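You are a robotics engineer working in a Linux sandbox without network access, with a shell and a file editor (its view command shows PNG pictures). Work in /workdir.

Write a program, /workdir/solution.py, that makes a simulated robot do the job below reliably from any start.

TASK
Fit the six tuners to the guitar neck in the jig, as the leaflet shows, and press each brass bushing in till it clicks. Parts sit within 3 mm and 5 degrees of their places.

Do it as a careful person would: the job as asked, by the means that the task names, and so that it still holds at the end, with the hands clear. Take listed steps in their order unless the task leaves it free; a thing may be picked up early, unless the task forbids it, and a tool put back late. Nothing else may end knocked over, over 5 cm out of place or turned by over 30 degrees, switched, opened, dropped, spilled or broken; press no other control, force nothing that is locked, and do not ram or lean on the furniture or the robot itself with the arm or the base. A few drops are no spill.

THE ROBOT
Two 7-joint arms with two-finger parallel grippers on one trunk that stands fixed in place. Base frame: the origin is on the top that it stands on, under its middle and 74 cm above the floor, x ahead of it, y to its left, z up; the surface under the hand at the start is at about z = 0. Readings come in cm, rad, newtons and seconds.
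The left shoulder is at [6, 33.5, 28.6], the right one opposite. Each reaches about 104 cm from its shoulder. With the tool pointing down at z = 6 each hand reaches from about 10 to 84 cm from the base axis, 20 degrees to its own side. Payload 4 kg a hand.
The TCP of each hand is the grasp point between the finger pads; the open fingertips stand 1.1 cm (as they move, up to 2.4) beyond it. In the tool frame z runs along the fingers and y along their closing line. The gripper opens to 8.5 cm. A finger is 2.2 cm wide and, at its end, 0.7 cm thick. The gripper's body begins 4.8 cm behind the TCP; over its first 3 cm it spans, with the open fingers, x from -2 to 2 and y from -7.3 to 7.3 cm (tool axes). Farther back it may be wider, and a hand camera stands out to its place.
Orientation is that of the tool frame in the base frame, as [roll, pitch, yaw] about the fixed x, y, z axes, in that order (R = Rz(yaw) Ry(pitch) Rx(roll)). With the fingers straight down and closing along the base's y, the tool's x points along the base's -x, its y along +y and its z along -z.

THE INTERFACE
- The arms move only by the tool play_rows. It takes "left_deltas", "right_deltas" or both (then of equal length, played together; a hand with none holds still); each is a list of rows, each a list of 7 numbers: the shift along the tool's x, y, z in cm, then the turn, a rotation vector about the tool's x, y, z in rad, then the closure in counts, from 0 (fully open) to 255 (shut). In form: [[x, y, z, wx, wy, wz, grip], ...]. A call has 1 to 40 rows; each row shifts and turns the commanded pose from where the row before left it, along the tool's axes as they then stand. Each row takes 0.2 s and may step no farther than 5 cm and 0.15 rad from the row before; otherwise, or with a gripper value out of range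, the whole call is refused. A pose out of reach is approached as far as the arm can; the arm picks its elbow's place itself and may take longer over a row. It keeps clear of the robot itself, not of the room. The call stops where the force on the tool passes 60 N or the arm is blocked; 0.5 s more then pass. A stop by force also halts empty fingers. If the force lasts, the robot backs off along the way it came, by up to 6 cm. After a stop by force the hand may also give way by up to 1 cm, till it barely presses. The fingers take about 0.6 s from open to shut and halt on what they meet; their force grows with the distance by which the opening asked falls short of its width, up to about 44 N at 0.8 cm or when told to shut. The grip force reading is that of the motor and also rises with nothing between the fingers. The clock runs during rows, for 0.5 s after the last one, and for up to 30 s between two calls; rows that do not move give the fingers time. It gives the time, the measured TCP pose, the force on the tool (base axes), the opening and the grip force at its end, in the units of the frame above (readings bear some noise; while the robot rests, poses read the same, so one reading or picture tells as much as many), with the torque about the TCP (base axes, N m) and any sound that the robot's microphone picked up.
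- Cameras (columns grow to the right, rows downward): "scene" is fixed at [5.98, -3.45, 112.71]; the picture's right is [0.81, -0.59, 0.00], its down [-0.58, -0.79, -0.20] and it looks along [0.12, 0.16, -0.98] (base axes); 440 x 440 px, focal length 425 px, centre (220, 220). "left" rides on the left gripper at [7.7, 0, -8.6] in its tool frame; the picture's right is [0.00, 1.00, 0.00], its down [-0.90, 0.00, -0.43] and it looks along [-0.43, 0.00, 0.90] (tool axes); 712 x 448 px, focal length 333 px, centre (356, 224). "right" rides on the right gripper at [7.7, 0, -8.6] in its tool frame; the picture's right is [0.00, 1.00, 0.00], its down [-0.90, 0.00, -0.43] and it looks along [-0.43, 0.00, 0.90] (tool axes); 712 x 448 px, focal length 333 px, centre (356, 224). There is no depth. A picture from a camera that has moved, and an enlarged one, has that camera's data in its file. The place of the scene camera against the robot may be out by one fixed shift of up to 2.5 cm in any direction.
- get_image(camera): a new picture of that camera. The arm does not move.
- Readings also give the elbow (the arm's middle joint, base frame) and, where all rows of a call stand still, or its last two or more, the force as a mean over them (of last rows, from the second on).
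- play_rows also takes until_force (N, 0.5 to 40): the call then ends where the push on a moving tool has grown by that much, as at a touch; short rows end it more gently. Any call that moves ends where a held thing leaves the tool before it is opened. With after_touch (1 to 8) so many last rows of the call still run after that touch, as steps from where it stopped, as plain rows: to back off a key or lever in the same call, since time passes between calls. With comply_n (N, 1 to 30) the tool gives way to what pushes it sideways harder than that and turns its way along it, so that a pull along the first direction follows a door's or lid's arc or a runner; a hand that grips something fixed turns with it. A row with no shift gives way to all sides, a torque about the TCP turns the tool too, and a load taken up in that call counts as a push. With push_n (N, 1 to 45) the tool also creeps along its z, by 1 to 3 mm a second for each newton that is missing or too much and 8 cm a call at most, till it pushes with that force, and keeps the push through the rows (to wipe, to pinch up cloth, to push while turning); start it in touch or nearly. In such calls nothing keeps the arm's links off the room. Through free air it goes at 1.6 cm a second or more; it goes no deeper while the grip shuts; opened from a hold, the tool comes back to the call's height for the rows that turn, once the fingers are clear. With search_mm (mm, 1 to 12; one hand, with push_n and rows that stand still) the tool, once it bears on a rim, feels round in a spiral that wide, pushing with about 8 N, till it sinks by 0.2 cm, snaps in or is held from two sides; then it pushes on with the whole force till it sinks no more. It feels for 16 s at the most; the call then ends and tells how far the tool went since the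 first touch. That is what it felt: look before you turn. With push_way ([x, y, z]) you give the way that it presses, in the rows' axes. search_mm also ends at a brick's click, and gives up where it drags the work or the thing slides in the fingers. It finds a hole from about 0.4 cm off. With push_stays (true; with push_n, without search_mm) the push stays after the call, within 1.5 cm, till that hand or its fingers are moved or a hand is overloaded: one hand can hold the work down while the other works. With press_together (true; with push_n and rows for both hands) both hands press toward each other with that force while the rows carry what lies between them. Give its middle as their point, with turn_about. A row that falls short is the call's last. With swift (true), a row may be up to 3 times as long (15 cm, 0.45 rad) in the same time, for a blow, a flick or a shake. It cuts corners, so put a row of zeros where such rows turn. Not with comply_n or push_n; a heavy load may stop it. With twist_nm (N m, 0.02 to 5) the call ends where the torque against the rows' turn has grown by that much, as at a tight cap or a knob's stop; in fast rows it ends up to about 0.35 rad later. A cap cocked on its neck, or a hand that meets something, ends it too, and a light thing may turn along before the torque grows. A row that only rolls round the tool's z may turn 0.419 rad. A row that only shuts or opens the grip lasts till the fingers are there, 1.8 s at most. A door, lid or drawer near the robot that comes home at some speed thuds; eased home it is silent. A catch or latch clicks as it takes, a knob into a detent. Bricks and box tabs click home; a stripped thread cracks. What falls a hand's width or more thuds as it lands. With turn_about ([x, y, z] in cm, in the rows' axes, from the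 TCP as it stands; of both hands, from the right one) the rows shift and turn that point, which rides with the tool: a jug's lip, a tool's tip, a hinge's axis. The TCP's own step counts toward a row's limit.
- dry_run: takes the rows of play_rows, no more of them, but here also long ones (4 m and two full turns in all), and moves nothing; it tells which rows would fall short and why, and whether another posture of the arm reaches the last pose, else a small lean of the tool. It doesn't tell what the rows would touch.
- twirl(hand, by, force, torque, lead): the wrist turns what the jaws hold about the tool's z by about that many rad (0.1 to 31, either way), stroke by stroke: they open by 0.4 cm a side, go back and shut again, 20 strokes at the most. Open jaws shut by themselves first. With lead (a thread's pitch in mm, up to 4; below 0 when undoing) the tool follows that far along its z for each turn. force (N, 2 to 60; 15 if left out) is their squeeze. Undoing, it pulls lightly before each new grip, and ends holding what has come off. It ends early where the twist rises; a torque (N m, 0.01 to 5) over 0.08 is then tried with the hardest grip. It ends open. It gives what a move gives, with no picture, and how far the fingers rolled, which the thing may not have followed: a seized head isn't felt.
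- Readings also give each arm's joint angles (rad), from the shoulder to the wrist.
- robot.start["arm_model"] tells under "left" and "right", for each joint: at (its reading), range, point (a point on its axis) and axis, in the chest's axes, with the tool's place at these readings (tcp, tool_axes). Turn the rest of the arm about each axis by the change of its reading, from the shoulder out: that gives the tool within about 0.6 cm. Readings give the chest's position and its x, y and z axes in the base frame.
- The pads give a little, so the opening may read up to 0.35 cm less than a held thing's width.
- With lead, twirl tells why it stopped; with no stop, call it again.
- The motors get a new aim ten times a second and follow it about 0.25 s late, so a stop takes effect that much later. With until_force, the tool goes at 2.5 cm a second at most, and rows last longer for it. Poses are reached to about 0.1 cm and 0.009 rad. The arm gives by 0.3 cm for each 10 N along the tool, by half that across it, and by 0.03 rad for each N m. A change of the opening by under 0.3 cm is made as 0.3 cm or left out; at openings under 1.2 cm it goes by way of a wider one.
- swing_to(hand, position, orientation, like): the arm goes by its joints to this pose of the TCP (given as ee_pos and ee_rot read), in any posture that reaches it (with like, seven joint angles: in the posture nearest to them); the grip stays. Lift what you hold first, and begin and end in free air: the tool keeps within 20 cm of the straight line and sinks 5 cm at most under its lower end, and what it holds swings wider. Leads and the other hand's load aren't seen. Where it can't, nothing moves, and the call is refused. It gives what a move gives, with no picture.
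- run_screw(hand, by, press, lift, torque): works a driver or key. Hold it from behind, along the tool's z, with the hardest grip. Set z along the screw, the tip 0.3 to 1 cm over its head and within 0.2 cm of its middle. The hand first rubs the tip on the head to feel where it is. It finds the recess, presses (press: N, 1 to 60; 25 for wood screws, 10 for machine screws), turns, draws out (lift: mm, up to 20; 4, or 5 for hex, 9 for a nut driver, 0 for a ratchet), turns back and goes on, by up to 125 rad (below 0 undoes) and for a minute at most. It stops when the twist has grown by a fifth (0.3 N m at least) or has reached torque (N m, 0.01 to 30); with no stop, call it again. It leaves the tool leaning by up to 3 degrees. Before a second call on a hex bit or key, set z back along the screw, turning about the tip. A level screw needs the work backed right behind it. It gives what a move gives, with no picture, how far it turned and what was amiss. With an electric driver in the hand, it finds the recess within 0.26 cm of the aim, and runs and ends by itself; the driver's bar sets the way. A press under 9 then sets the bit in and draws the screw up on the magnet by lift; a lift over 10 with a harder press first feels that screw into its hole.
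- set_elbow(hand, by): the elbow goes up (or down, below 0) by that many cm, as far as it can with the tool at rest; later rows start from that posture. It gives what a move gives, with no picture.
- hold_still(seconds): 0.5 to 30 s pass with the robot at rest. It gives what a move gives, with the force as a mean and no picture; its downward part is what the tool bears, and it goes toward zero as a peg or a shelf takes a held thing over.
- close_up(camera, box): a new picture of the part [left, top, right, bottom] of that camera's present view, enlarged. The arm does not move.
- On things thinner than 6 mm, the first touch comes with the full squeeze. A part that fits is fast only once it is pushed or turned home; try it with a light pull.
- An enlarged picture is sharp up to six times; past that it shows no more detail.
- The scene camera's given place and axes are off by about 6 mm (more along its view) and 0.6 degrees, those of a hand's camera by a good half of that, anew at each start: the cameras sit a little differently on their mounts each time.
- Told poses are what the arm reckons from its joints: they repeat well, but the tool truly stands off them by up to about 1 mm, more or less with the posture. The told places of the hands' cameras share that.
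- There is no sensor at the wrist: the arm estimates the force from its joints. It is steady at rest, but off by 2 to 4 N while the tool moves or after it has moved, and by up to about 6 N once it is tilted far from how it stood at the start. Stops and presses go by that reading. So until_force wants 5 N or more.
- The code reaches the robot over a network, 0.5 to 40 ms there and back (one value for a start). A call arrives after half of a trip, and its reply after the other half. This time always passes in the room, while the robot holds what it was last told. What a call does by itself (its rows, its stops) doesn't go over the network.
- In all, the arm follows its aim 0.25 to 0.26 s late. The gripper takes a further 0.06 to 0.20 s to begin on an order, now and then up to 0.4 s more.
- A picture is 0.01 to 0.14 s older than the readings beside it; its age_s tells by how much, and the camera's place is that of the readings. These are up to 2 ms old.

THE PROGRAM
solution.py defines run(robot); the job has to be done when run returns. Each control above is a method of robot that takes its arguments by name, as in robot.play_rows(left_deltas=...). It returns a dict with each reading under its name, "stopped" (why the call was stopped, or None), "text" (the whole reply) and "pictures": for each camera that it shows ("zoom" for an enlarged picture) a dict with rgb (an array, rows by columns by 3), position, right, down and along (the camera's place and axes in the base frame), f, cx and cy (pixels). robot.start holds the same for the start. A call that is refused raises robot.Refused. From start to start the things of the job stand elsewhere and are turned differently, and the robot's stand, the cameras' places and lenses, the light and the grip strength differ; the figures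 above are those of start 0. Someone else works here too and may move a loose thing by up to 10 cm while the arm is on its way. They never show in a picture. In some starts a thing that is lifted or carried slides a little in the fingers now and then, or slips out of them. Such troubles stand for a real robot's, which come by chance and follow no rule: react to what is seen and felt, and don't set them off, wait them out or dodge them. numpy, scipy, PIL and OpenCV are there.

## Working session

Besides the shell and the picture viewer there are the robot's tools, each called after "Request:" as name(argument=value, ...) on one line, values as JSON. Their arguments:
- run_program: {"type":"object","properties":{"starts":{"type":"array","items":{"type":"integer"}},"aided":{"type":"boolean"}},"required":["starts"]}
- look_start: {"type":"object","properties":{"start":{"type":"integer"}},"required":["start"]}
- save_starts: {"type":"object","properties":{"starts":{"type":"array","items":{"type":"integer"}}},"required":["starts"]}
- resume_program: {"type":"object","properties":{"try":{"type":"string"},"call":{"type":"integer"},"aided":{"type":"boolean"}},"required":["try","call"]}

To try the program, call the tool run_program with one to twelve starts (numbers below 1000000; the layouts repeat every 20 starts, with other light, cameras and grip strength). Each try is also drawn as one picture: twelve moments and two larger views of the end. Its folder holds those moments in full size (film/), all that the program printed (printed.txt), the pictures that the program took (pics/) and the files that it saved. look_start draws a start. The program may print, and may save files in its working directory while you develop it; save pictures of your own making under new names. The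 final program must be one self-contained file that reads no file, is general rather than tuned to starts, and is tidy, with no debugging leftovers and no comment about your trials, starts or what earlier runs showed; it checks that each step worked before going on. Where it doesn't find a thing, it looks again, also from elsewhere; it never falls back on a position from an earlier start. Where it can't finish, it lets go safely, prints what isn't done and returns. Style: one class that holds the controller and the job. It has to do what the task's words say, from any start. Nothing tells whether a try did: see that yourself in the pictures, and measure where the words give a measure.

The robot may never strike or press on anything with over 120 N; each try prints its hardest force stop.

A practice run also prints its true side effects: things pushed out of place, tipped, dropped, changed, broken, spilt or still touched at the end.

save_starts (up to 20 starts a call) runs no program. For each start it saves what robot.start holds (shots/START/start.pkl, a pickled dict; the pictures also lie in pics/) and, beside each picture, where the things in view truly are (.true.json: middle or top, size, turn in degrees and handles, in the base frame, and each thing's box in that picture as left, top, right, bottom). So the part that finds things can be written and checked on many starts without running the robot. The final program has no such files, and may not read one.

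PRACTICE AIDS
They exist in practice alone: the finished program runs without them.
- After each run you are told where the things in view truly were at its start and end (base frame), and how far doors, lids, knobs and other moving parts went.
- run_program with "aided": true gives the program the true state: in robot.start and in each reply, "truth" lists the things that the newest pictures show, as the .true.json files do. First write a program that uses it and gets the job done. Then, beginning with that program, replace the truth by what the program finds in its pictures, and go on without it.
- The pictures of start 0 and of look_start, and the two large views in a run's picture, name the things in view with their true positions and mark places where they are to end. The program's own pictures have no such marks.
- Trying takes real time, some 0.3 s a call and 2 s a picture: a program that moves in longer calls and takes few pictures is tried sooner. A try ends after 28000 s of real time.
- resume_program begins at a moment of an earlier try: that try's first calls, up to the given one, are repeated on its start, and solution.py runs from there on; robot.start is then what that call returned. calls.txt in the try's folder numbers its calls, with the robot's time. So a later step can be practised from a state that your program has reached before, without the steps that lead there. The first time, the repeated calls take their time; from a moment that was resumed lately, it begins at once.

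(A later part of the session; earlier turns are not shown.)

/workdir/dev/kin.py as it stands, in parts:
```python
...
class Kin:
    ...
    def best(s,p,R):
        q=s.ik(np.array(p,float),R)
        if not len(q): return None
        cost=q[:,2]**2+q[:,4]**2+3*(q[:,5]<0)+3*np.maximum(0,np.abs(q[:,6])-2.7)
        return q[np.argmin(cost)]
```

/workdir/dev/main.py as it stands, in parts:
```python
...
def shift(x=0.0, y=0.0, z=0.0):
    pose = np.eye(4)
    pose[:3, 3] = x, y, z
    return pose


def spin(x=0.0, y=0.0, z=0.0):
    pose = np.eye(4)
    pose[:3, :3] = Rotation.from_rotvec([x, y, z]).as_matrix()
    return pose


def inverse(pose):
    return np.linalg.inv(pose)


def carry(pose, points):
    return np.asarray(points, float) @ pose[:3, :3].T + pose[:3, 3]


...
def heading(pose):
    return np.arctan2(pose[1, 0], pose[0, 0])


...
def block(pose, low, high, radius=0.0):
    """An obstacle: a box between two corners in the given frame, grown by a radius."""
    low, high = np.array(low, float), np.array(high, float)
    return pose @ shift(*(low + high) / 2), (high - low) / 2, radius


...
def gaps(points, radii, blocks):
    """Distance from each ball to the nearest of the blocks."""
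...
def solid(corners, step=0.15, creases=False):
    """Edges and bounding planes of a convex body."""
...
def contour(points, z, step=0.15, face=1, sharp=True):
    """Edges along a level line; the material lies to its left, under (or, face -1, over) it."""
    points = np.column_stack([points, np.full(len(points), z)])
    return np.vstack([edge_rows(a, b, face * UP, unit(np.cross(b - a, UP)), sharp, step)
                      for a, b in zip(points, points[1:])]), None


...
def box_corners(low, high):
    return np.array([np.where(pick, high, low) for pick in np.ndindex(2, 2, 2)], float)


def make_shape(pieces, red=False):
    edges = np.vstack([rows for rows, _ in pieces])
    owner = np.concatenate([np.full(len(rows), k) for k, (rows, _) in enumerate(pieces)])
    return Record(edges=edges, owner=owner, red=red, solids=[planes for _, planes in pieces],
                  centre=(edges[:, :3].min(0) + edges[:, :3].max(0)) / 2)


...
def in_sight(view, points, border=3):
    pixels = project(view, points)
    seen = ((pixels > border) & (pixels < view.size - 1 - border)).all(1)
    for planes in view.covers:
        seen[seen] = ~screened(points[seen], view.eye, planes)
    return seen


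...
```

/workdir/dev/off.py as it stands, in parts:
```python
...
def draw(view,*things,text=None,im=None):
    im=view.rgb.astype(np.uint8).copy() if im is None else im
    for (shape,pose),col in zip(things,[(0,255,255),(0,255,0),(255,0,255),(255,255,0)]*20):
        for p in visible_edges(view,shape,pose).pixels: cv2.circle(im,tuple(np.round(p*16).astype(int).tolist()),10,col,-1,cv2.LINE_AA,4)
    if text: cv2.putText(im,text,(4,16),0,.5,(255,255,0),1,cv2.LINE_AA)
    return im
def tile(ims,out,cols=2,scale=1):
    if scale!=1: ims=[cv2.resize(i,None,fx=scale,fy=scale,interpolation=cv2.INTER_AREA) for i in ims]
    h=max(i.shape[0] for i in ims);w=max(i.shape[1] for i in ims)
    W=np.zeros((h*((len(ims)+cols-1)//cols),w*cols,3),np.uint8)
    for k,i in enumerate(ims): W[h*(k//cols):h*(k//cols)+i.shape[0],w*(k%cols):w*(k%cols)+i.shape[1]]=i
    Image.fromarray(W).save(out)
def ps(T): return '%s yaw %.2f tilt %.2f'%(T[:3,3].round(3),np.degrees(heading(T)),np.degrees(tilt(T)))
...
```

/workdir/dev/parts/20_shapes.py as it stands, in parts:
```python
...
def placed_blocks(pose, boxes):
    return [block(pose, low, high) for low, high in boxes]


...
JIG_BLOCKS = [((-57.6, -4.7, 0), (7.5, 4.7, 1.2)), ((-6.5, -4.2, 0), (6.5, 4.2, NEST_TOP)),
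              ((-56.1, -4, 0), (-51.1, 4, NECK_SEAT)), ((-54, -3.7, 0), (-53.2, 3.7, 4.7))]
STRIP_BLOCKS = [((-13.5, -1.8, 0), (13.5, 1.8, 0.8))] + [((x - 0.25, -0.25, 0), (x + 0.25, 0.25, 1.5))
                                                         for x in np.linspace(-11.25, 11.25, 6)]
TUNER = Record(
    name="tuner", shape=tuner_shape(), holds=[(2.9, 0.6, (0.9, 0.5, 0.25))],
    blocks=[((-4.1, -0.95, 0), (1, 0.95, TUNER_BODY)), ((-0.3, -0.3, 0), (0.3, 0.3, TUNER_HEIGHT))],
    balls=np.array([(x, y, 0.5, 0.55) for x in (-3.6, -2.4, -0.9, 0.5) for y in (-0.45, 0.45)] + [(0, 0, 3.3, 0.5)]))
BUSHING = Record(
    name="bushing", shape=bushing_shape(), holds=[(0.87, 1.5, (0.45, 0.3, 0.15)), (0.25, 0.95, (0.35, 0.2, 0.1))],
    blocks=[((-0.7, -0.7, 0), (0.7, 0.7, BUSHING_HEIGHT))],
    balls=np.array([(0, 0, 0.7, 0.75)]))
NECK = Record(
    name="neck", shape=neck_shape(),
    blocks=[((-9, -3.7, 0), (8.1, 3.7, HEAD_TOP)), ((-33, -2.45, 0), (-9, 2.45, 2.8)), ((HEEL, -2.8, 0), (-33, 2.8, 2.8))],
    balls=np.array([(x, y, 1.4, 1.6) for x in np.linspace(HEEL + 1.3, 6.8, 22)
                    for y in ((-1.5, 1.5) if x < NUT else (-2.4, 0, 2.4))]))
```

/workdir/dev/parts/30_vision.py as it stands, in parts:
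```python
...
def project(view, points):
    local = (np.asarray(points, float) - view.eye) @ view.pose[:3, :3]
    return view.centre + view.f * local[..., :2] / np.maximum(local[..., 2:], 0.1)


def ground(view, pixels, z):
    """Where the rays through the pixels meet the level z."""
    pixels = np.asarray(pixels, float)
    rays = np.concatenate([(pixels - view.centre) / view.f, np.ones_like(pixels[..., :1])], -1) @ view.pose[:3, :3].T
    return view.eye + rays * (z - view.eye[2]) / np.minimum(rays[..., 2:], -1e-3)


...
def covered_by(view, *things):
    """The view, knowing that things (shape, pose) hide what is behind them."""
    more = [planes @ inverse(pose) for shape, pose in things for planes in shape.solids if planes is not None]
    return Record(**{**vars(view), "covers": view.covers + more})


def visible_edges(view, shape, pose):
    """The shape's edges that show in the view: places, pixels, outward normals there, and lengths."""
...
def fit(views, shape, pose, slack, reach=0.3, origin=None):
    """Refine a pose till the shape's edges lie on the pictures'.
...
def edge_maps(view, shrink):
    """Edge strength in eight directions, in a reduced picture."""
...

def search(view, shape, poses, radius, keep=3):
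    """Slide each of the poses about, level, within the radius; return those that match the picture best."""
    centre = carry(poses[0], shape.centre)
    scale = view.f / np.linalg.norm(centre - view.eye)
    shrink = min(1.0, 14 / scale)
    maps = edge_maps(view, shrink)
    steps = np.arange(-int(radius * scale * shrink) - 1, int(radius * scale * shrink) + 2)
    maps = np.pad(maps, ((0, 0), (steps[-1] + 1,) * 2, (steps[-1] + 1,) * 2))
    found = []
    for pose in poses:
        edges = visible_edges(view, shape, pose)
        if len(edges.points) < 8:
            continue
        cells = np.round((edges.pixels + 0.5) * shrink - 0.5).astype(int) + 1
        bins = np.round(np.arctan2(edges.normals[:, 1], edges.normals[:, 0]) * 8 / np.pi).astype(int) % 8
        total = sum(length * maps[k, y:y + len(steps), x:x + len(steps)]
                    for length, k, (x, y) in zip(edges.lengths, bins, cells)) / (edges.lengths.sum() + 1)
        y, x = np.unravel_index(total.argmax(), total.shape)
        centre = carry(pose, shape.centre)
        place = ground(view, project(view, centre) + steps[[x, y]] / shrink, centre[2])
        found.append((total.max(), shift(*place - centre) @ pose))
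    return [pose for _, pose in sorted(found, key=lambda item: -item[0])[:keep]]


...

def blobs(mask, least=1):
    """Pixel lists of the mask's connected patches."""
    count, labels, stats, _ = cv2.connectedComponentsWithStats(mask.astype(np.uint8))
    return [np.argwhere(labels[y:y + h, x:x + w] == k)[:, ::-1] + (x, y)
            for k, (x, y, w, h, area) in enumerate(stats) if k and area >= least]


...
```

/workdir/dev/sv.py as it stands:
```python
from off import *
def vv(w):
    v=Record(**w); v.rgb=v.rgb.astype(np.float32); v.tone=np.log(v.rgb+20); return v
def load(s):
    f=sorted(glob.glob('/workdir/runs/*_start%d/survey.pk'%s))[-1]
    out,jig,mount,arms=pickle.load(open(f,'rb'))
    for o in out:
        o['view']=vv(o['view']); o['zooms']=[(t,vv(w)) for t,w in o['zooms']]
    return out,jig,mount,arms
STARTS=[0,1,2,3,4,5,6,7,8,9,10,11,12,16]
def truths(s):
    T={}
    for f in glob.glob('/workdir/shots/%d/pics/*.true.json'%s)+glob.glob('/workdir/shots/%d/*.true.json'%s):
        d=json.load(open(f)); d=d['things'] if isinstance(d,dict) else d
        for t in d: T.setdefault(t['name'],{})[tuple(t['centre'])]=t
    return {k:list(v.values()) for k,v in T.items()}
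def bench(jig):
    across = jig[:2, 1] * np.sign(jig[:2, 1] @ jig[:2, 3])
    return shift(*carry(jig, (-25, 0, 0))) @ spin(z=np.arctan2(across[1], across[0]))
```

View /tmp/a.png

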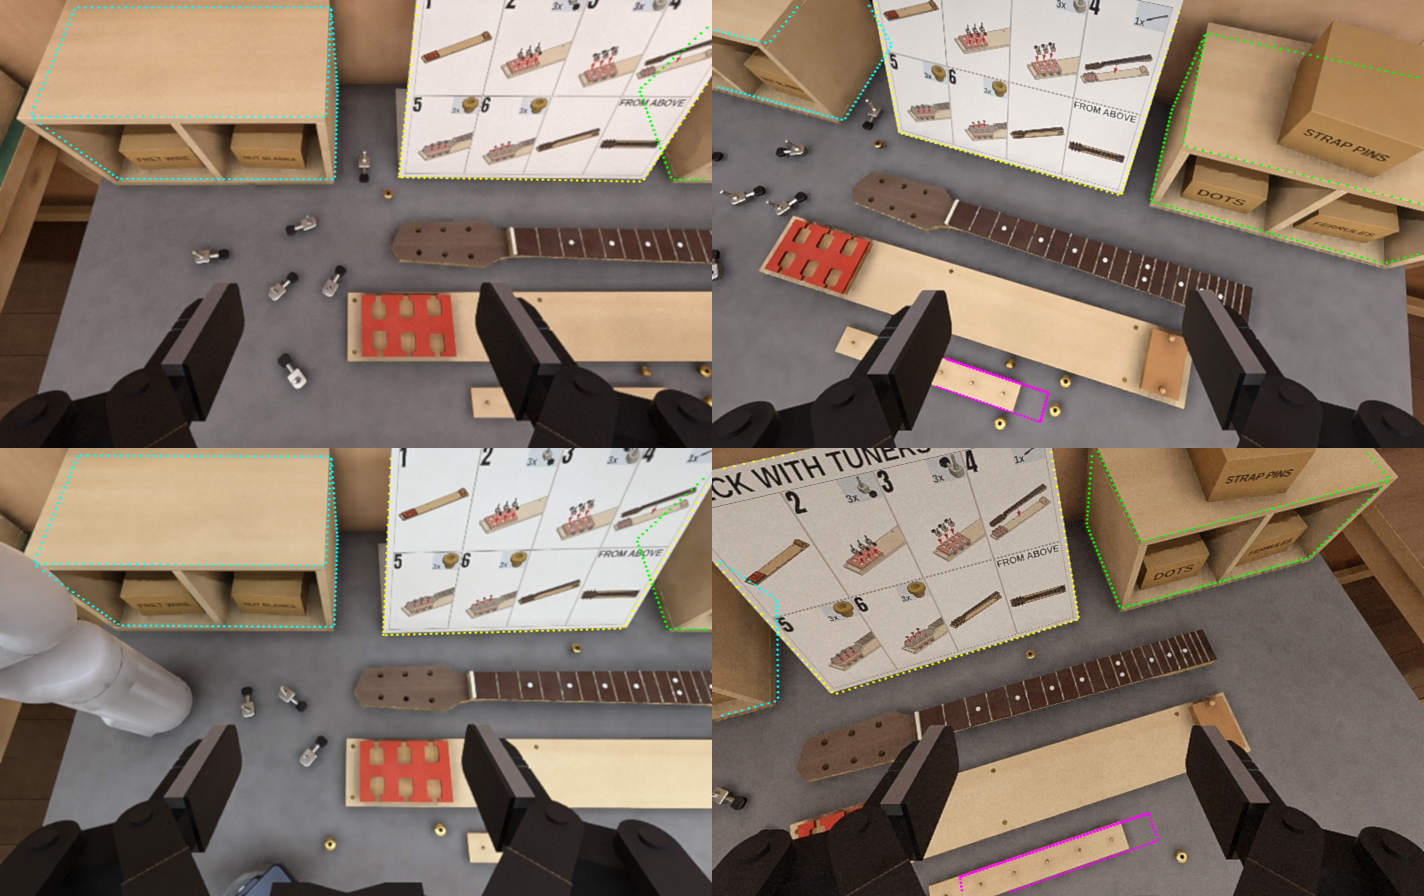

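```bash
cd /workdir/dev; python - <<'E'
import re
s=open('parts/30_vision.py').read()
a=s.index('def search('); b=s.index('def blobs(')
new='''def search(views, shape, poses, radius, keep=3):
    """Slide each of the poses about, level, within the radius; return those that match the pictures best."""
    centre = carry(poses[0], shape.centre)
    step = max(0.07, radius / 20)
    steps = np.arange(-radius, radius + 1e-6, step)
    slides = np.array([(x, y, 0) for x in steps for y in steps if np.hypot(x, y) <= radius])
    shrinks = [min(1.0, np.linalg.norm(centre - view.eye) / (view.f * step)) for view in views]
    maps = [np.pad(edge_maps(view, shrink), ((0, 0), (1, 1), (1, 1))) for view, shrink in zip(views, shrinks)]
    found = []
    for pose in poses:
        total, length = np.zeros(len(slides)), 1.0
        for view, shrink, strength in zip(views, shrinks, maps):
            edges = visible_edges(view, shape, pose)
            cells = (project(view, edges.points[:, None] + slides) + 0.5) * shrink + 1
            x, y = np.clip(cells.astype(int), 0, np.array(strength.shape[:0:-1]) - 1).transpose(2, 0, 1)
            bins = np.round(np.arctan2(edges.normals[:, 1], edges.normals[:, 0]) * 8 / np.pi).astype(int) % 8
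            total += edges.lengths @ strength[bins[:, None], y, x]
            length += edges.lengths.sum()
        found.append((total.max() / length, shift(*slides[total.argmax()]) @ pose))
    return [pose for _, pose in sorted(found, key=lambda item: -item[0])[:keep]]


def locate(views, shape, poses, radius, slack, keep=3):
    """Search, then refine; return the best pose and its support."""
    fits = [fit(views, shape, pose, slack, max(0.2, radius / 10)) for pose in search(views, shape, poses, radius, keep)]
    return max(fits, key=lambda item: item[1])


'''
s=s[:a]+new+s[b:]
open('parts/30_vision.py','w').write(s)
E
cat > t5.py <<'E'
from sv import *
import time
L=make_shape([solid(box_corners((0,-18.6,0),(19.2,18.6,18)),1.0,True)])
S=make_shape([contour([(13.5,-1.8),(13.5,1.8),(-13.5,1.8),(-13.5,-1.8),(13.5,-1.8)],.8,.5)])
F=make_shape([solid(carry(spin(y=.52),box_corners((0,-21,0),(.3,21,30.5))),1.0)])
ims=[]
for s in STARTS:
    out,jig,mount,arms=load(s); B=bench(jig); views=[o['view'] for o in out]
    t0=time.time()
    t=truths(s)['leaflet'][0]; P=shift(*t['centre'][:2])@spin(z=np.radians(t['yaw']+90))@shift(-9.65)
    f,sf=locate(views,F,[B@shift(24,7)@spin(z=a) for a in np.radians(np.arange(-8,9,2))],10,(1,.05,.005,.05))
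    views=[covered_by(v,(F,f)) for v in views]
    l,sl=locate(views,L,[B@shift(24,55)],6,(1,.3,.003,.01))
    r,sr=locate(views,L,[B@shift(24,-41)],6,(1,.3,.003,.01))
    st,ss=locate(views,S,[B@shift(-10,3)@spin(z=np.pi/2)],8,(1,.05,.003,.03))
    print(s,'leaf %s %.2f'%((inverse(P)@f)[:3,3].round(1),sf),round(np.degrees(heading(inverse(P)@f)),1),'| L',(inverse(B)@l)[:3,3].round(1),round(sl,2),'| R',(inverse(B)@r)[:3,3].round(1),round(sr,2),'| S',ps(inverse(B)@st),round(ss,2),round(time.time()-t0,1))
    if s in(0,3): ims+=[draw(v,(L,l),(L,r),(S,st),(F,f)) for v in (views[1],views[-1])]
tile(ims,'/tmp/a.png',2)
E
python t5.py
```

```text
0 leaf [-0.1 -0.2  0.3] 0.77 0.8 | L [23.6 54.7 -0.7] 0.57 | R [ 23.5 -40.7  -0. ] 0.68 | S [-10.13    2.941  -0.063] yaw 89.69 tilt 0.28 0.68 0.9
1 leaf [-0.1  0.   0.5] 0.95 -0.0 | L [23.5 54.5 -0.1] 0.68 | R [ 23.3 -40.6   0.4] 0.78 | S [-10.031   2.953   0.217] yaw 90.00 tilt 0.15 0.88 0.8
2 leaf [-0.1  0.2  0.4] 0.84 -0.4 | L [23.6 54.8 -0.1] 0.7 | R [ 23.7 -40.8  -0.6] 0.65 | S [-10.089   2.942   0.225] yaw 90.00 tilt 0.20 0.92 0.9
3 leaf [-0.2  0.1  0.7] 0.92 -0.5 | L [23.1 54.5  0.6] 0.73 | R [ 23.3 -40.3   0.5] 0.7 | S [-9.953  3.207  0.117] yaw 90.00 tilt 0.14 0.79 0.9
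4 leaf [0.  0.1 0.4] 0.75 0.1 | L [23.2 54.6  0.6] 0.67 | R [ 23.5 -40.6   0.1] 0.63 | S [-10.013   3.016   0.046] yaw 89.57 tilt 0.31 0.75 0.9
5 leaf [-0.1 -0.1  0.6] 0.87 -0.4 | L [23.5 54.4 -0.1] 0.58 | R [ 23.1 -40.7   0.7] 0.8 | S [-10.095   2.932   0.019] yaw 89.94 tilt 0.10 0.93 0.9
6 leaf [-0.1 -0.   0.5] 0.83 0.3 | L [23.6 54.6 -0.5] 0.56 | R [ 23.3 -40.5   0.5] 0.68 | S [-10.064   2.966   0.119] yaw 90.12 tilt 0.25 0.88 0.9
7 leaf [-0.   0.1  0.5] 0.77 0.4 | L [23.6 54.6  0.1] 0.59 | R [ 23.7 -40.5   0.3] 0.66 | S [-9.936  3.086 -0.109] yaw 90.17 tilt 0.06 0.71 0.9
8 leaf [-0.1  0.   0.8] 0.80 0.2 | L [23.1 54.6  0.4] 0.6 | R [ 24.2 -41.1  -1. ] 0.61 | S [-9.971  2.926  0.196] yaw 90.04 tilt 0.20 0.82 0.8
9 leaf [-0.   0.1  0.5] 0.88 -0.4 | L [23.  54.4  0.6] 0.55 | R [ 23.5 -40.7   0. ] 0.66 | S [-10.184   2.934   0.042] yaw 90.03 tilt 0.05 0.96 0.8
10 leaf [-0.1 -0.   0.6] 0.96 -0.4 | L [24.  54.5 -0.1] 0.72 | R [ 23.5 -40.7   0. ] 0.69 | S [-10.098   2.952   0.068] yaw 90.02 tilt 0.17 0.96 0.8
11 leaf [ 0.2  0.1 -0. ] 0.82 0.6 | L [23.1 54.5  0.6] 0.77 | R [ 23.3 -40.4   0.5] 0.75 | S [-6.421  3.451  0.355] yaw 90.19 tilt 0.24 0.59 0.6
12 leaf [-0.  -0.1  0.5] 0.85 0.3 | L [23.9 54.7 -0. ] 0.7 | R [ 23.8 -40.6  -0.1] 0.64 | S [-10.003   2.994  -0.02 ] yaw 90.14 tilt 0.07 0.89 0.8
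16 leaf [-0.2 -0.   0.4] 0.89 -0.1 | L [23.2 54.5  0.7] 0.72 | R [ 23.3 -40.8  -0.1] 0.69 | S [-10.213   2.958  -0.093] yaw 89.75 tilt 0.23 0.81 0.9
```

View /tmp/a.png

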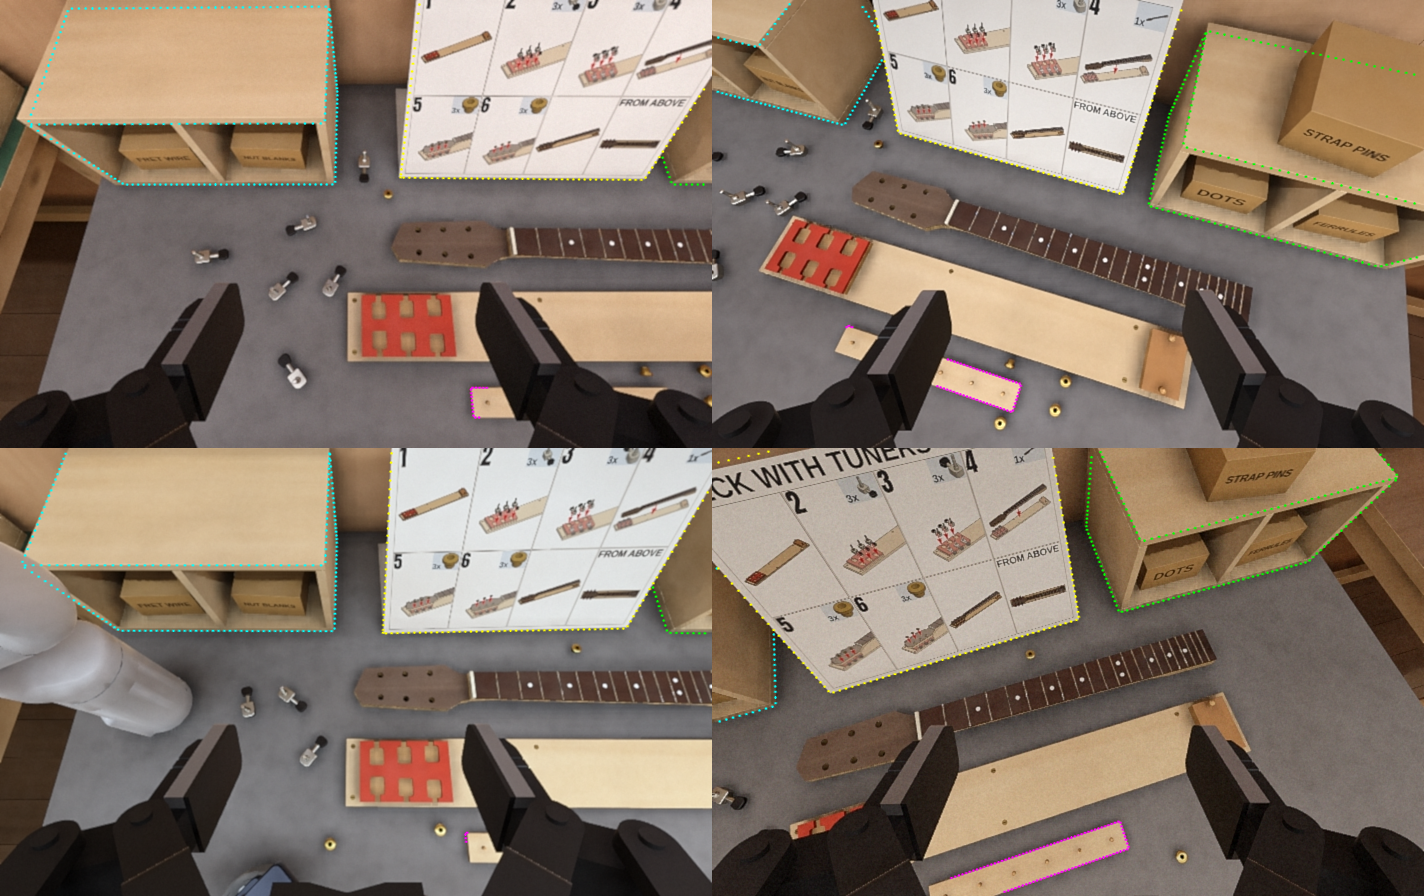

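```bash
cd /workdir/dev
python - <<'E'
s=open('parts/30_vision.py').read()
s=s.rstrip()+'''


def spots(image, size):
    """How far each pixel rises above its surroundings, in patches up to that size (px)."""
    disc = cv2.getStructuringElement(cv2.MORPH_ELLIPSE, (int(size) | 1,) * 2)
    return cv2.morphologyEx(image, cv2.MORPH_TOPHAT, disc)


def neck_guess(view, level=0.0):
    """The level pose that puts most of the neck's inlay dots on white spots, if enough of them match."""
    scale = view.f / (view.eye[2] - level)
    blue = cv2.GaussianBlur(view.tone[..., 2], (0, 0), 0.12 * scale)
    rise = spots(blue, 1.2 * scale + 2)
    y, x = np.nonzero((rise > 0.35) & (blue == cv2.dilate(blue, np.ones((int(0.6 * scale) | 1,) * 2))))
    pixels = np.column_stack([x, y])[np.argsort(-rise[y, x])[:120]]
    found = ground(view, pixels, level + BOARD_TOP) @ (1, 1j, 0)
    model = DOTS @ (1, 1j, 0)
    best = (3, None)
    for i, j in ((0, 2), (1, 3), (2, 6), (3, 7), (6, 8)):
        turns = (found - found[:, None]) / (model[j] - model[i])
        for first, second in np.argwhere(np.abs(np.abs(turns) - 1) < 0.04):
            turn = turns[first, second]
            misses = np.abs(found[first] + (model - model[i]) * turn - found[:, None]).min(0)
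            score = np.exp(-(misses / 0.35) ** 2).sum()
            if score > best[0]:
                anchor = found[first] - model[i] * turn / abs(turn)
                best = score, shift(anchor.real, anchor.imag, level) @ spin(z=np.angle(turn))
    return best


'''
open('parts/30_vision.py','w').write(s)
E
cat > t6.py <<'E'
from sv import *
import time
for s in STARTS:
    out,jig,mount,arms=load(s); B=bench(jig); views=[o['view'] for o in out]
    t=truths(s)['fretted guitar neck'][0]; P=shift(*t['centre'][:2])@spin(z=np.radians(t['yaw']+180))@shift(24.75)
    line=''; t0=time.time()
    for v in views:
        sc,g=neck_guess(v)
        if g is None: line+=' | none'; continue
        p,su=fit([v],NECK.shape,g,(1,.01,.001,.03),.6); e=inverse(P)@p
        line+=' | %.1f %.2f %s %.1f'%(sc,su,e[:2,3].round(1),np.degrees(heading(e)))
    print(s,line,round(time.time()-t0,1))
E
python t6.py
```

```text
0  | 5.7 0.75 [0.2 0.3] 0.6 | 4.2 0.25 [-73.9  -5.5] -171.9 | 8.5 0.78 [-0.2  0.5] 0.5 | 8.2 0.78 [-0.2  0.4] 0.4 0.2
1  | 3.5 0.23 [ 3.1 12.9] 11.9 | 8.6 0.79 [-0.1  0.1] 0.0 | 8.6 0.75 [-0.1  0.1] 0.1 | 8.5 0.83 [-0.1  0.1] -0.1 0.2
2  | 3.2 0.15 [44.9 14.8] -4.1 | 6.7 0.74 [0.1 0.3] 0.1 | 6.9 0.25 [-1.2 -1.6] -3.8 | 8.1 0.79 [-0.2  0.2] 0.1 0.2
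3  | 5.6 0.39 [-0.3 -1.2] -2.0 | 6.5 0.70 [-0.2 -0.1] -0.4 | 8.5 0.75 [ 0.1 -0.2] -0.7 | 8.2 0.84 [ 0.  -0.1] -0.6 0.2
4  | 6.5 0.75 [ 0.  -0.1] 0.1 | 6.7 0.81 [-0.  -0.1] 0.2 | 8.5 0.74 [-0.2  0.1] 0.0 | 8.7 0.83 [-0.   0.1] -0.2 0.2
5  | 3.8 0.26 [0.9 2.8] 1.9 | 7.1 0.72 [-0.3  0.1] -0.3 | 8.8 0.77 [-0.2 -0. ] -0.1 | 8.6 0.86 [-0.3  0. ] -0.2 0.1
6  | none | 8.5 0.78 [-0.2 -0. ] -0.1 | 8.6 0.71 [-0.2 -0. ] -0.4 | 8.8 0.83 [-0.2 -0.1] -0.3 0.1
7  | 3.9 0.16 [-0.8 -2.1] -2.7 | 8.3 0.76 [ 0.  -0.1] 0.1 | 8.7 0.73 [0.2 0. ] -0.1 | 8.5 0.84 [0.1 0.1] -0.0 0.1
8  | 3.3 0.14 [59.  79.3] 91.8 | 8.4 0.79 [-0.2  0.3] 0.2 | 8.3 0.74 [0.  0.1] 0.2 | 8.5 0.80 [-0.  0.] 0.3 0.1
9  | 6.7 0.71 [-0.2 -0.1] -0.4 | 6.5 0.77 [-0.2 -0. ] -0.3 | 8.6 0.72 [-0.   0.1] -0.0 | 8.3 0.78 [-0.2  0. ] -0.1 0.2
10  | 5.7 0.70 [-0.2  0. ] 0.0 | 5.5 0.74 [-0.3  0. ] 0.1 | 8.7 0.76 [-0.2  0.1] 0.3 | 8.6 0.83 [-0.2  0.1] 0.1 0.1
11  | 4.5 0.56 [-74.3  -2. ] -177.4 | 5.8 0.67 [-0.3  0.2] 0.5 | 8.8 0.84 [-0.1  0.2] 0.5 0.1
12  | 5.6 0.78 [-0.2 -0.1] -0.7 | 4.9 0.74 [-0.1 -0.1] -0.5 | 8.7 0.74 [-0.2 -0.3] -0.8 | 8.5 0.76 [-0.1 -0.2] -0.6 0.2
16  | 8.6 0.76 [-0.1 -0.2] -0.1 | 8.6 0.83 [-0.1 -0.2] 0.0 | 5.5 0.20 [0.8 4.6] 8.5 | 8.5 0.82 [ 0.  -0.3] 0.1 0.2
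```

```bash
cd /workdir/dev; cat > t7.py <<'E'
from sv import *
import time
def maps(view):
    scale = view.f / view.eye[2]
    tone=cv2.GaussianBlur(view.tone,(0,0),0.1*scale)
    dark=spots(-tone.max(2),2.6*scale)
    gold=spots(tone[...,1]-tone[...,2],2.2*scale)
    return dark,gold
if __name__=='__main__':
  ims=[]
  for s,k in ((0,0),(4,2),(2,1)):
    out,jig,mount,arms=load(s); v=out[k]['view']; d,g=maps(v)
    ims+=[v.rgb.astype(np.uint8),np.clip(np.dstack([g*500,g*500,d*255]),0,255).astype(np.uint8)]
  tile(ims,'/tmp/a.png',2)
  for s in STARTS:
    out,jig,mount,arms=load(s); T=[];G=[]
    for o in out:
        v=o['view']; d,g=maps(v)
        for t in o['things']:
            c=np.array(t['centre'],float)
            if t['name']=='tuner':
                a=np.radians(t['yaw']+90); c=c-1.7*np.array([np.cos(a),np.sin(a),0]); c[2]=.6
            if t['name'] in('tuner','brass bushing') and in_sight(v,c[None],8)[0]:
                x,y=project(v,c).round().astype(int)
                (T if t['name']=='tuner' else G).append((d if t['name']=='tuner' else g)[y-3:y+4,x-3:x+4].max())
    print(s,'dark',np.sort(T)[:5].round(2),np.median(T).round(2),'gold',np.sort(G)[:5].round(2),np.median(G).round(2))
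E
python t7.py
```

```text
0 dark [0.78 0.82 0.87 0.88 0.89] 0.91 gold [0.58 0.62 0.64 0.64 0.69] 0.76
1 dark [0.82 0.85 0.87 0.9  0.92] 0.95 gold [0.55 0.61 0.61 0.61 0.61] 0.67
2 dark [0.55 0.61 0.66 0.68 0.72] 0.8 gold [0.51 0.58 0.7  0.73 0.76] 0.76
3 dark [0.53 0.64 0.75 0.82 0.86] 0.86 gold [0.46 0.57 0.68 0.71 0.72] 0.78
4 dark [0.77 0.79 0.83 0.84 0.85] 0.92 gold [0.55 0.61 0.63 0.63 0.66] 0.7
5 dark [0.71 0.74 0.8  0.8  0.87] 0.88 gold [0.46 0.54 0.54 0.6  0.71] 0.71
6 dark [0.42 0.64 0.64 0.93 0.93] 0.93 gold [0.43 0.45 0.53 0.57 0.58] 0.63
7 dark [0.25 0.4  0.69 0.74 0.86] 0.99 gold [0.6  0.64 0.66 0.66 0.69] 0.7
8 dark [0.59 0.78 0.82 0.87 0.92] 0.94 gold [0.38 0.42 0.65 0.66 0.74] 0.76
9 dark [0.4  0.6  0.68 0.68 0.75] 0.87 gold [0.55 0.6  0.72 0.75 0.76] 0.79
10 dark [0.12 0.55 0.69 0.73 0.78] 0.87 gold [0.54 0.56 0.6  0.68 0.7 ] 0.78
11 dark [0.63 0.69 0.74 0.83 0.86] 0.9 gold [0.63 0.65 0.67 0.68 0.7 ] 0.7
12 dark [0.71 0.78 0.79 0.82 0.83] 0.92 gold [0.65 0.67 0.67 0.75 0.75] 0.78
16 dark [0.62 0.63 0.86 0.87 0.88] 0.96 gold [0.66 0.72 0.72 0.73 0.73] 0.74
```

View /tmp/a.png

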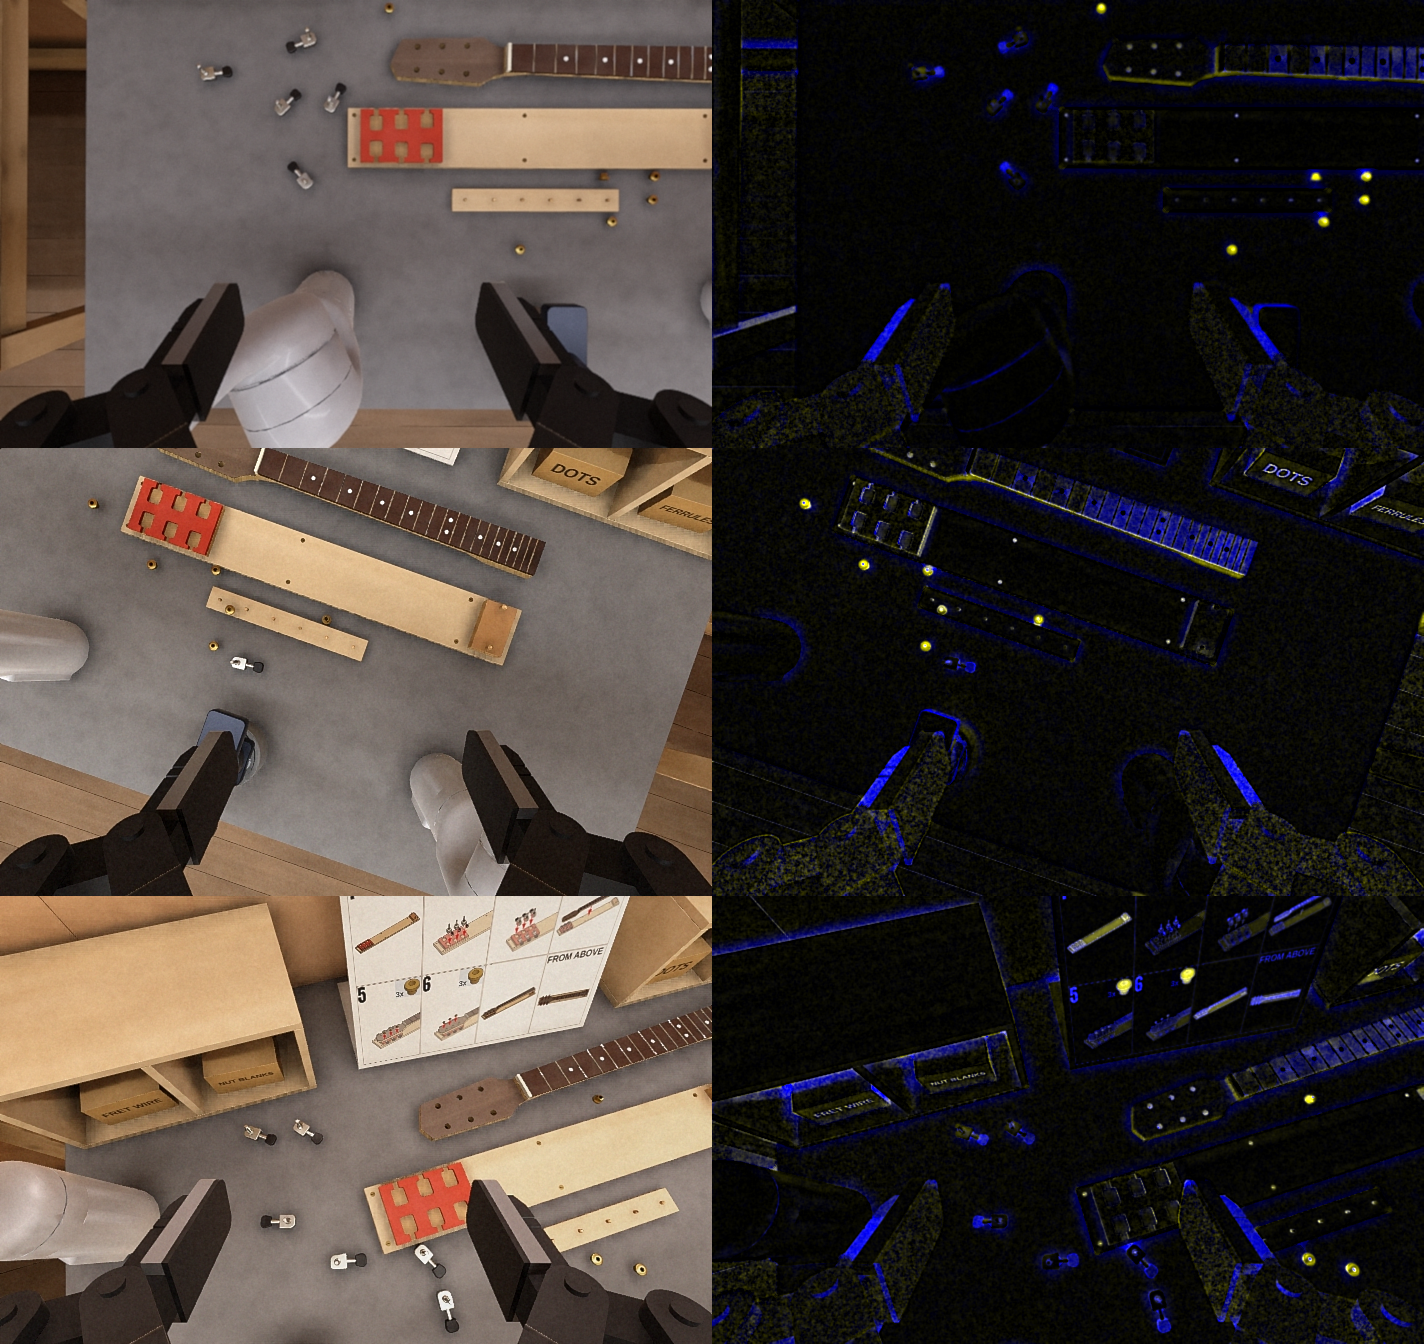

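```bash
cd /workdir/dev; python - <<'E'
s=open('parts/30_vision.py').read()
s=s.rstrip()+'''


def part_spots(view, kind):
    """Pixels that look like a tuner's black knob or like brass, the likeliest first."""
    shrink = min(1.0, 8 * view.eye[2] / view.f)
    scale = shrink * view.f / view.eye[2]
    tone = cv2.GaussianBlur(cv2.resize(view.tone, None, fx=shrink, fy=shrink, interpolation=cv2.INTER_AREA), (0, 0), 0.1 * scale)
    red, green, blue = tone.transpose(2, 0, 1)
    if kind is TUNER:
        rise = spots(-tone.max(2), 3 * scale) - 1.5 * np.maximum(red - green - np.median(red - green), 0)
    else:
        rise = spots(green - blue, 2.4 * scale) * 1.3
    rise = cv2.GaussianBlur(rise, (0, 0), 0.35 * scale)
    y, x = np.nonzero((rise > 0.36) & (rise == cv2.dilate(rise, np.ones((int(1.6 * scale) | 1,) * 2))))
    return (np.column_stack([x, y])[np.argsort(-rise[y, x])] + 0.5) / shrink - 0.5,np.sort(rise[y,x])[::-1]


def landing(view, pixel, blocks):
    """Where the pixel's ray comes within half a cm over one of the blocks, at the height of that block's top."""
    ray = np.array([ground(view, pixel, z) for z in np.arange(8, 0.4, -0.05)])
    broad = [item for item in blocks if item[1][:2].min() > 1.2]
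    return ray[np.argmax(gaps(ray - 0.5 * UP, 0.03, broad) < 0)] - 0.5 * UP


def identify(view, kind, foot):
    """Pose and support of a part whose mark shows over that spot, whichever way it lies."""
    pixel = project(view, foot + 0.5 * UP)
    best = None, 0.0
    for rest, yaws in kind.rests:
        mark = carry(rest, kind.mark)
        base = shift(*ground(view, pixel, foot[2] + mark[2]))
        poses = [base @ spin(z=yaw) @ shift(*-mark) @ rest for yaw in np.arange(yaws) * 2 * np.pi / yaws]
        pose, support = locate([view], kind.shape, poses, 0.8, (1, 0.01, 0.01, 0.3), 2)
        print('   ',round(support,2),end='')
        if support > best[1] + 0.04:
            best = pose, support
    return best


'''
open('parts/30_vision.py','w').write(s)
s=open('parts/20_shapes.py').read()
s=s.replace('''holds=[(2.9, 0.6, (0.9, 0.5, 0.25))],
''','''holds=[(2.9, 0.6, (0.9, 0.5, 0.25))], mark=(-3.3, 0, 0.5),
    rests=[(np.eye(4), 24), (shift(z=0.94) @ spin(x=np.pi / 2), 24), (shift(z=0.94) @ spin(x=-np.pi / 2), 24),
           (shift(z=3.15) @ spin(y=0.68) @ spin(x=np.pi), 24)],
''')
s=s.replace('''(0.35, 0.2, 0.1))],
''','''(0.35, 0.2, 0.1))], mark=(0, 0, 0.7),
    rests=[(np.eye(4), 1), (shift(z=BUSHING_HEIGHT) @ spin(x=np.pi), 1), (shift(z=0.75) @ spin(x=np.pi / 2), 18)],
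''')
open('parts/20_shapes.py','w').write(s)
E
cat > t7.py <<'E'
from sv import *
import time
for s in STARTS:
    out,jig,mount,arms=load(s); B=bench(jig)
    t=truths(s)['leaflet'][0]; P=shift(*t['centre'][:2])@spin(z=np.radians(t['yaw']+90))@shift(-9.65)
    t=truths(s)['fretted guitar neck'][0]; N=shift(*t['centre'][:2])@spin(z=np.radians(t['yaw']+180))@shift(24.75)
    L=make_shape([solid(box_corners((0,-19,0),(19.2,19,18)),1.0,True)]); F=make_shape([solid(carry(spin(y=.52),box_corners((0,-21,0),(.3,21,31))),1.0)])
    blocks=[block(np.eye(4),(-200,-200,-50),(200,200,0))]+placed_blocks(jig,JIG_BLOCKS)+placed_blocks(B@shift(-10,3)@spin(z=np.pi/2),STRIP_BLOCKS)+placed_blocks(N,NECK.blocks)
    allt={tuple(t['centre']):t for o in out for t in o['things'] if t['name'] in('tuner','brass bushing')}
    for kind,name in((TUNER,'tuner'),(BUSHING,'brass bushing')):
        marks=[]
        for c,t in allt.items():
            if t['name']==name:
                a=np.radians(t['yaw']+90); marks.append(np.array(c[:2])-(1.7*np.array([np.cos(a),np.sin(a)]) if kind is TUNER else 0))
        hit=np.zeros(len(marks)); false=[]
        for o in out:
            v=covered_by(o['view'],(F,P),(L,B@shift(23.5,54.6)),(L,B@shift(23.5,-40.6)))
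            for px,r in zip(*part_spots(v,kind)):
                f=landing(v,px,blocks); b=carry(inverse(B),f)
                if not in_sight(v,f[None]+.5*UP,8)[0] or not(-42<b[0]<40 and -58<b[1]<72): continue
                d=np.linalg.norm(marks-f[:2],axis=1)
                if d.min()<1.2: hit[d.argmin()]=max(hit[d.argmin()],r)
                elif d.min()>4.5 or kind is BUSHING: false.append((round(float(r),2),b.round().astype(int).tolist()))
        print(s,name[:5],np.sort(hit).round(2),len(false),sorted(false)[::-1][:4])
E
python t7.py
```

```text
0 tuner [0.72 0.77 0.81 0.81 0.83 0.9 ] 19 [(0.84, [-13, -9, 0]), (0.84, [-31, 3, 0]), (0.76, [-5, -8, 0]), (0.74, [-5, -17, 0])]
0 brass [0.57 0.6  0.61 0.66 0.68 0.68] 0 []
1 tuner [0.7  0.7  0.74 0.82 0.93 1.03] 16 [(1.22, [-24, 58, 0]), (1.19, [-26, 62, 0]), (0.75, [5, 6, 0]), (0.74, [5, 5, 0])]
1 brass [0.5  0.52 0.55 0.56 0.6  0.6 ] 0 []
2 tuner [0.62 0.66 0.68 0.72 0.73 0.77] 8 [(1.22, [-24, 58, 0]), (1.21, [-26, 61, 0]), (0.51, [-13, 5, 0]), (0.5, [-22, 52, 0])]
2 brass [0.48 0.57 0.57 0.58 0.59 0.71] 0 []
3 tuner [0.   0.46 0.62 0.68 0.83 0.84] 10 [(0.65, [-25, 52, 0]), (0.54, [-27, 55, 0]), (0.44, [12, -27, 3]), (0.44, [-13, 42, 0])]
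3 brass [0.53 0.55 0.59 0.6  0.6  0.66] 0 []
4 tuner [0.64 0.81 0.81 0.91 0.93 1.1 ] 22 [(0.92, [-30, 3, 0]), (0.68, [30, 34, 0]), (0.65, [-8, -4, 0]), (0.63, [-8, -2, 0])]
4 brass [0.48 0.59 0.62 0.63 0.66 0.7 ] 0 []
5 tuner [0.49 0.65 0.75 0.76 0.81 0.85] 10 [(1.27, [-24, 58, 0]), (1.19, [-26, 62, 0]), (0.67, [29, -22, 0]), (0.65, [27, -21, 0])]
5 brass [0.41 0.52 0.54 0.54 0.59 0.59] 0 []
6 tuner [0.   0.   0.56 0.57 0.92 1.01] 15 [(1.02, [-26, 61, 0]), (0.99, [-24, 58, 0]), (0.65, [35, 34, 0]), (0.6, [40, 34, 0])]
6 brass [0.38 0.46 0.5  0.53 0.56 0.67] 0 []
7 tuner [0.69 0.73 0.77 0.87 0.87 0.88] 17 [(1.3, [-24, 58, 0]), (1.24, [-26, 62, 0]), (0.7, [37, -21, 0]), (0.56, [-21, 51, 0])]
7 brass [0.53 0.55 0.55 0.58 0.58 0.6 ] 0 []
8 tuner [0.45 0.77 0.77 0.79 0.81 0.82] 8 [(1.3, [-24, 58, 0]), (1.26, [-26, 61, 0]), (0.64, [27, -21, 0]), (0.52, [-19, 48, 0])]
8 brass [0.42 0.53 0.54 0.54 0.55 0.64] 0 []
9 tuner [0.64 0.69 0.72 0.82 0.86 0.89] 17 [(0.73, [-36, -3, 0]), (0.63, [5, 30, 0]), (0.62, [-33, -1, 0]), (0.57, [-12, 4, 0])]
9 brass [0.59 0.62 0.63 0.63 0.63 0.65] 1 [(0.4, [13, -32, 1])]
10 tuner [0.56 0.77 0.89 0.94 0.98 1.01] 14 [(0.89, [-36, -3, 0]), (0.69, [-33, -1, 0]), (0.62, [-33, 1, 0]), (0.61, [-7, -6, 0])]
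10 brass [0.52 0.55 0.57 0.6  0.63 0.7 ] 0 []
11 tuner [0.63 0.64 0.74 0.76 0.77 0.82] 21 [(1.21, [-32, 23, 0]), (0.83, [-36, 22, 0]), (0.73, [-5, 0, 0]), (0.71, [-6, 0, 0])]
11 brass [0.51 0.56 0.59 0.61 0.62 0.65] 0 []
12 tuner [0.81 0.86 0.89 0.9  0.95 0.97] 13 [(0.74, [-36, -3, 0]), (0.64, [-33, 1, 0]), (0.62, [-33, -2, 0]), (0.61, [-33, 0, 0])]
12 brass [0.57 0.62 0.62 0.63 0.64 0.66] 0 []
16 tuner [0.82 0.84 0.87 0.96 0.97 1.  ] 22 [(1.48, [36, 35, 0]), (0.86, [-36, -3, 0]), (0.7, [5, 0, 0]), (0.69, [5, 0, 0])]
16 brass [0.6  0.61 0.62 0.62 0.64 0.66] 0 []
```

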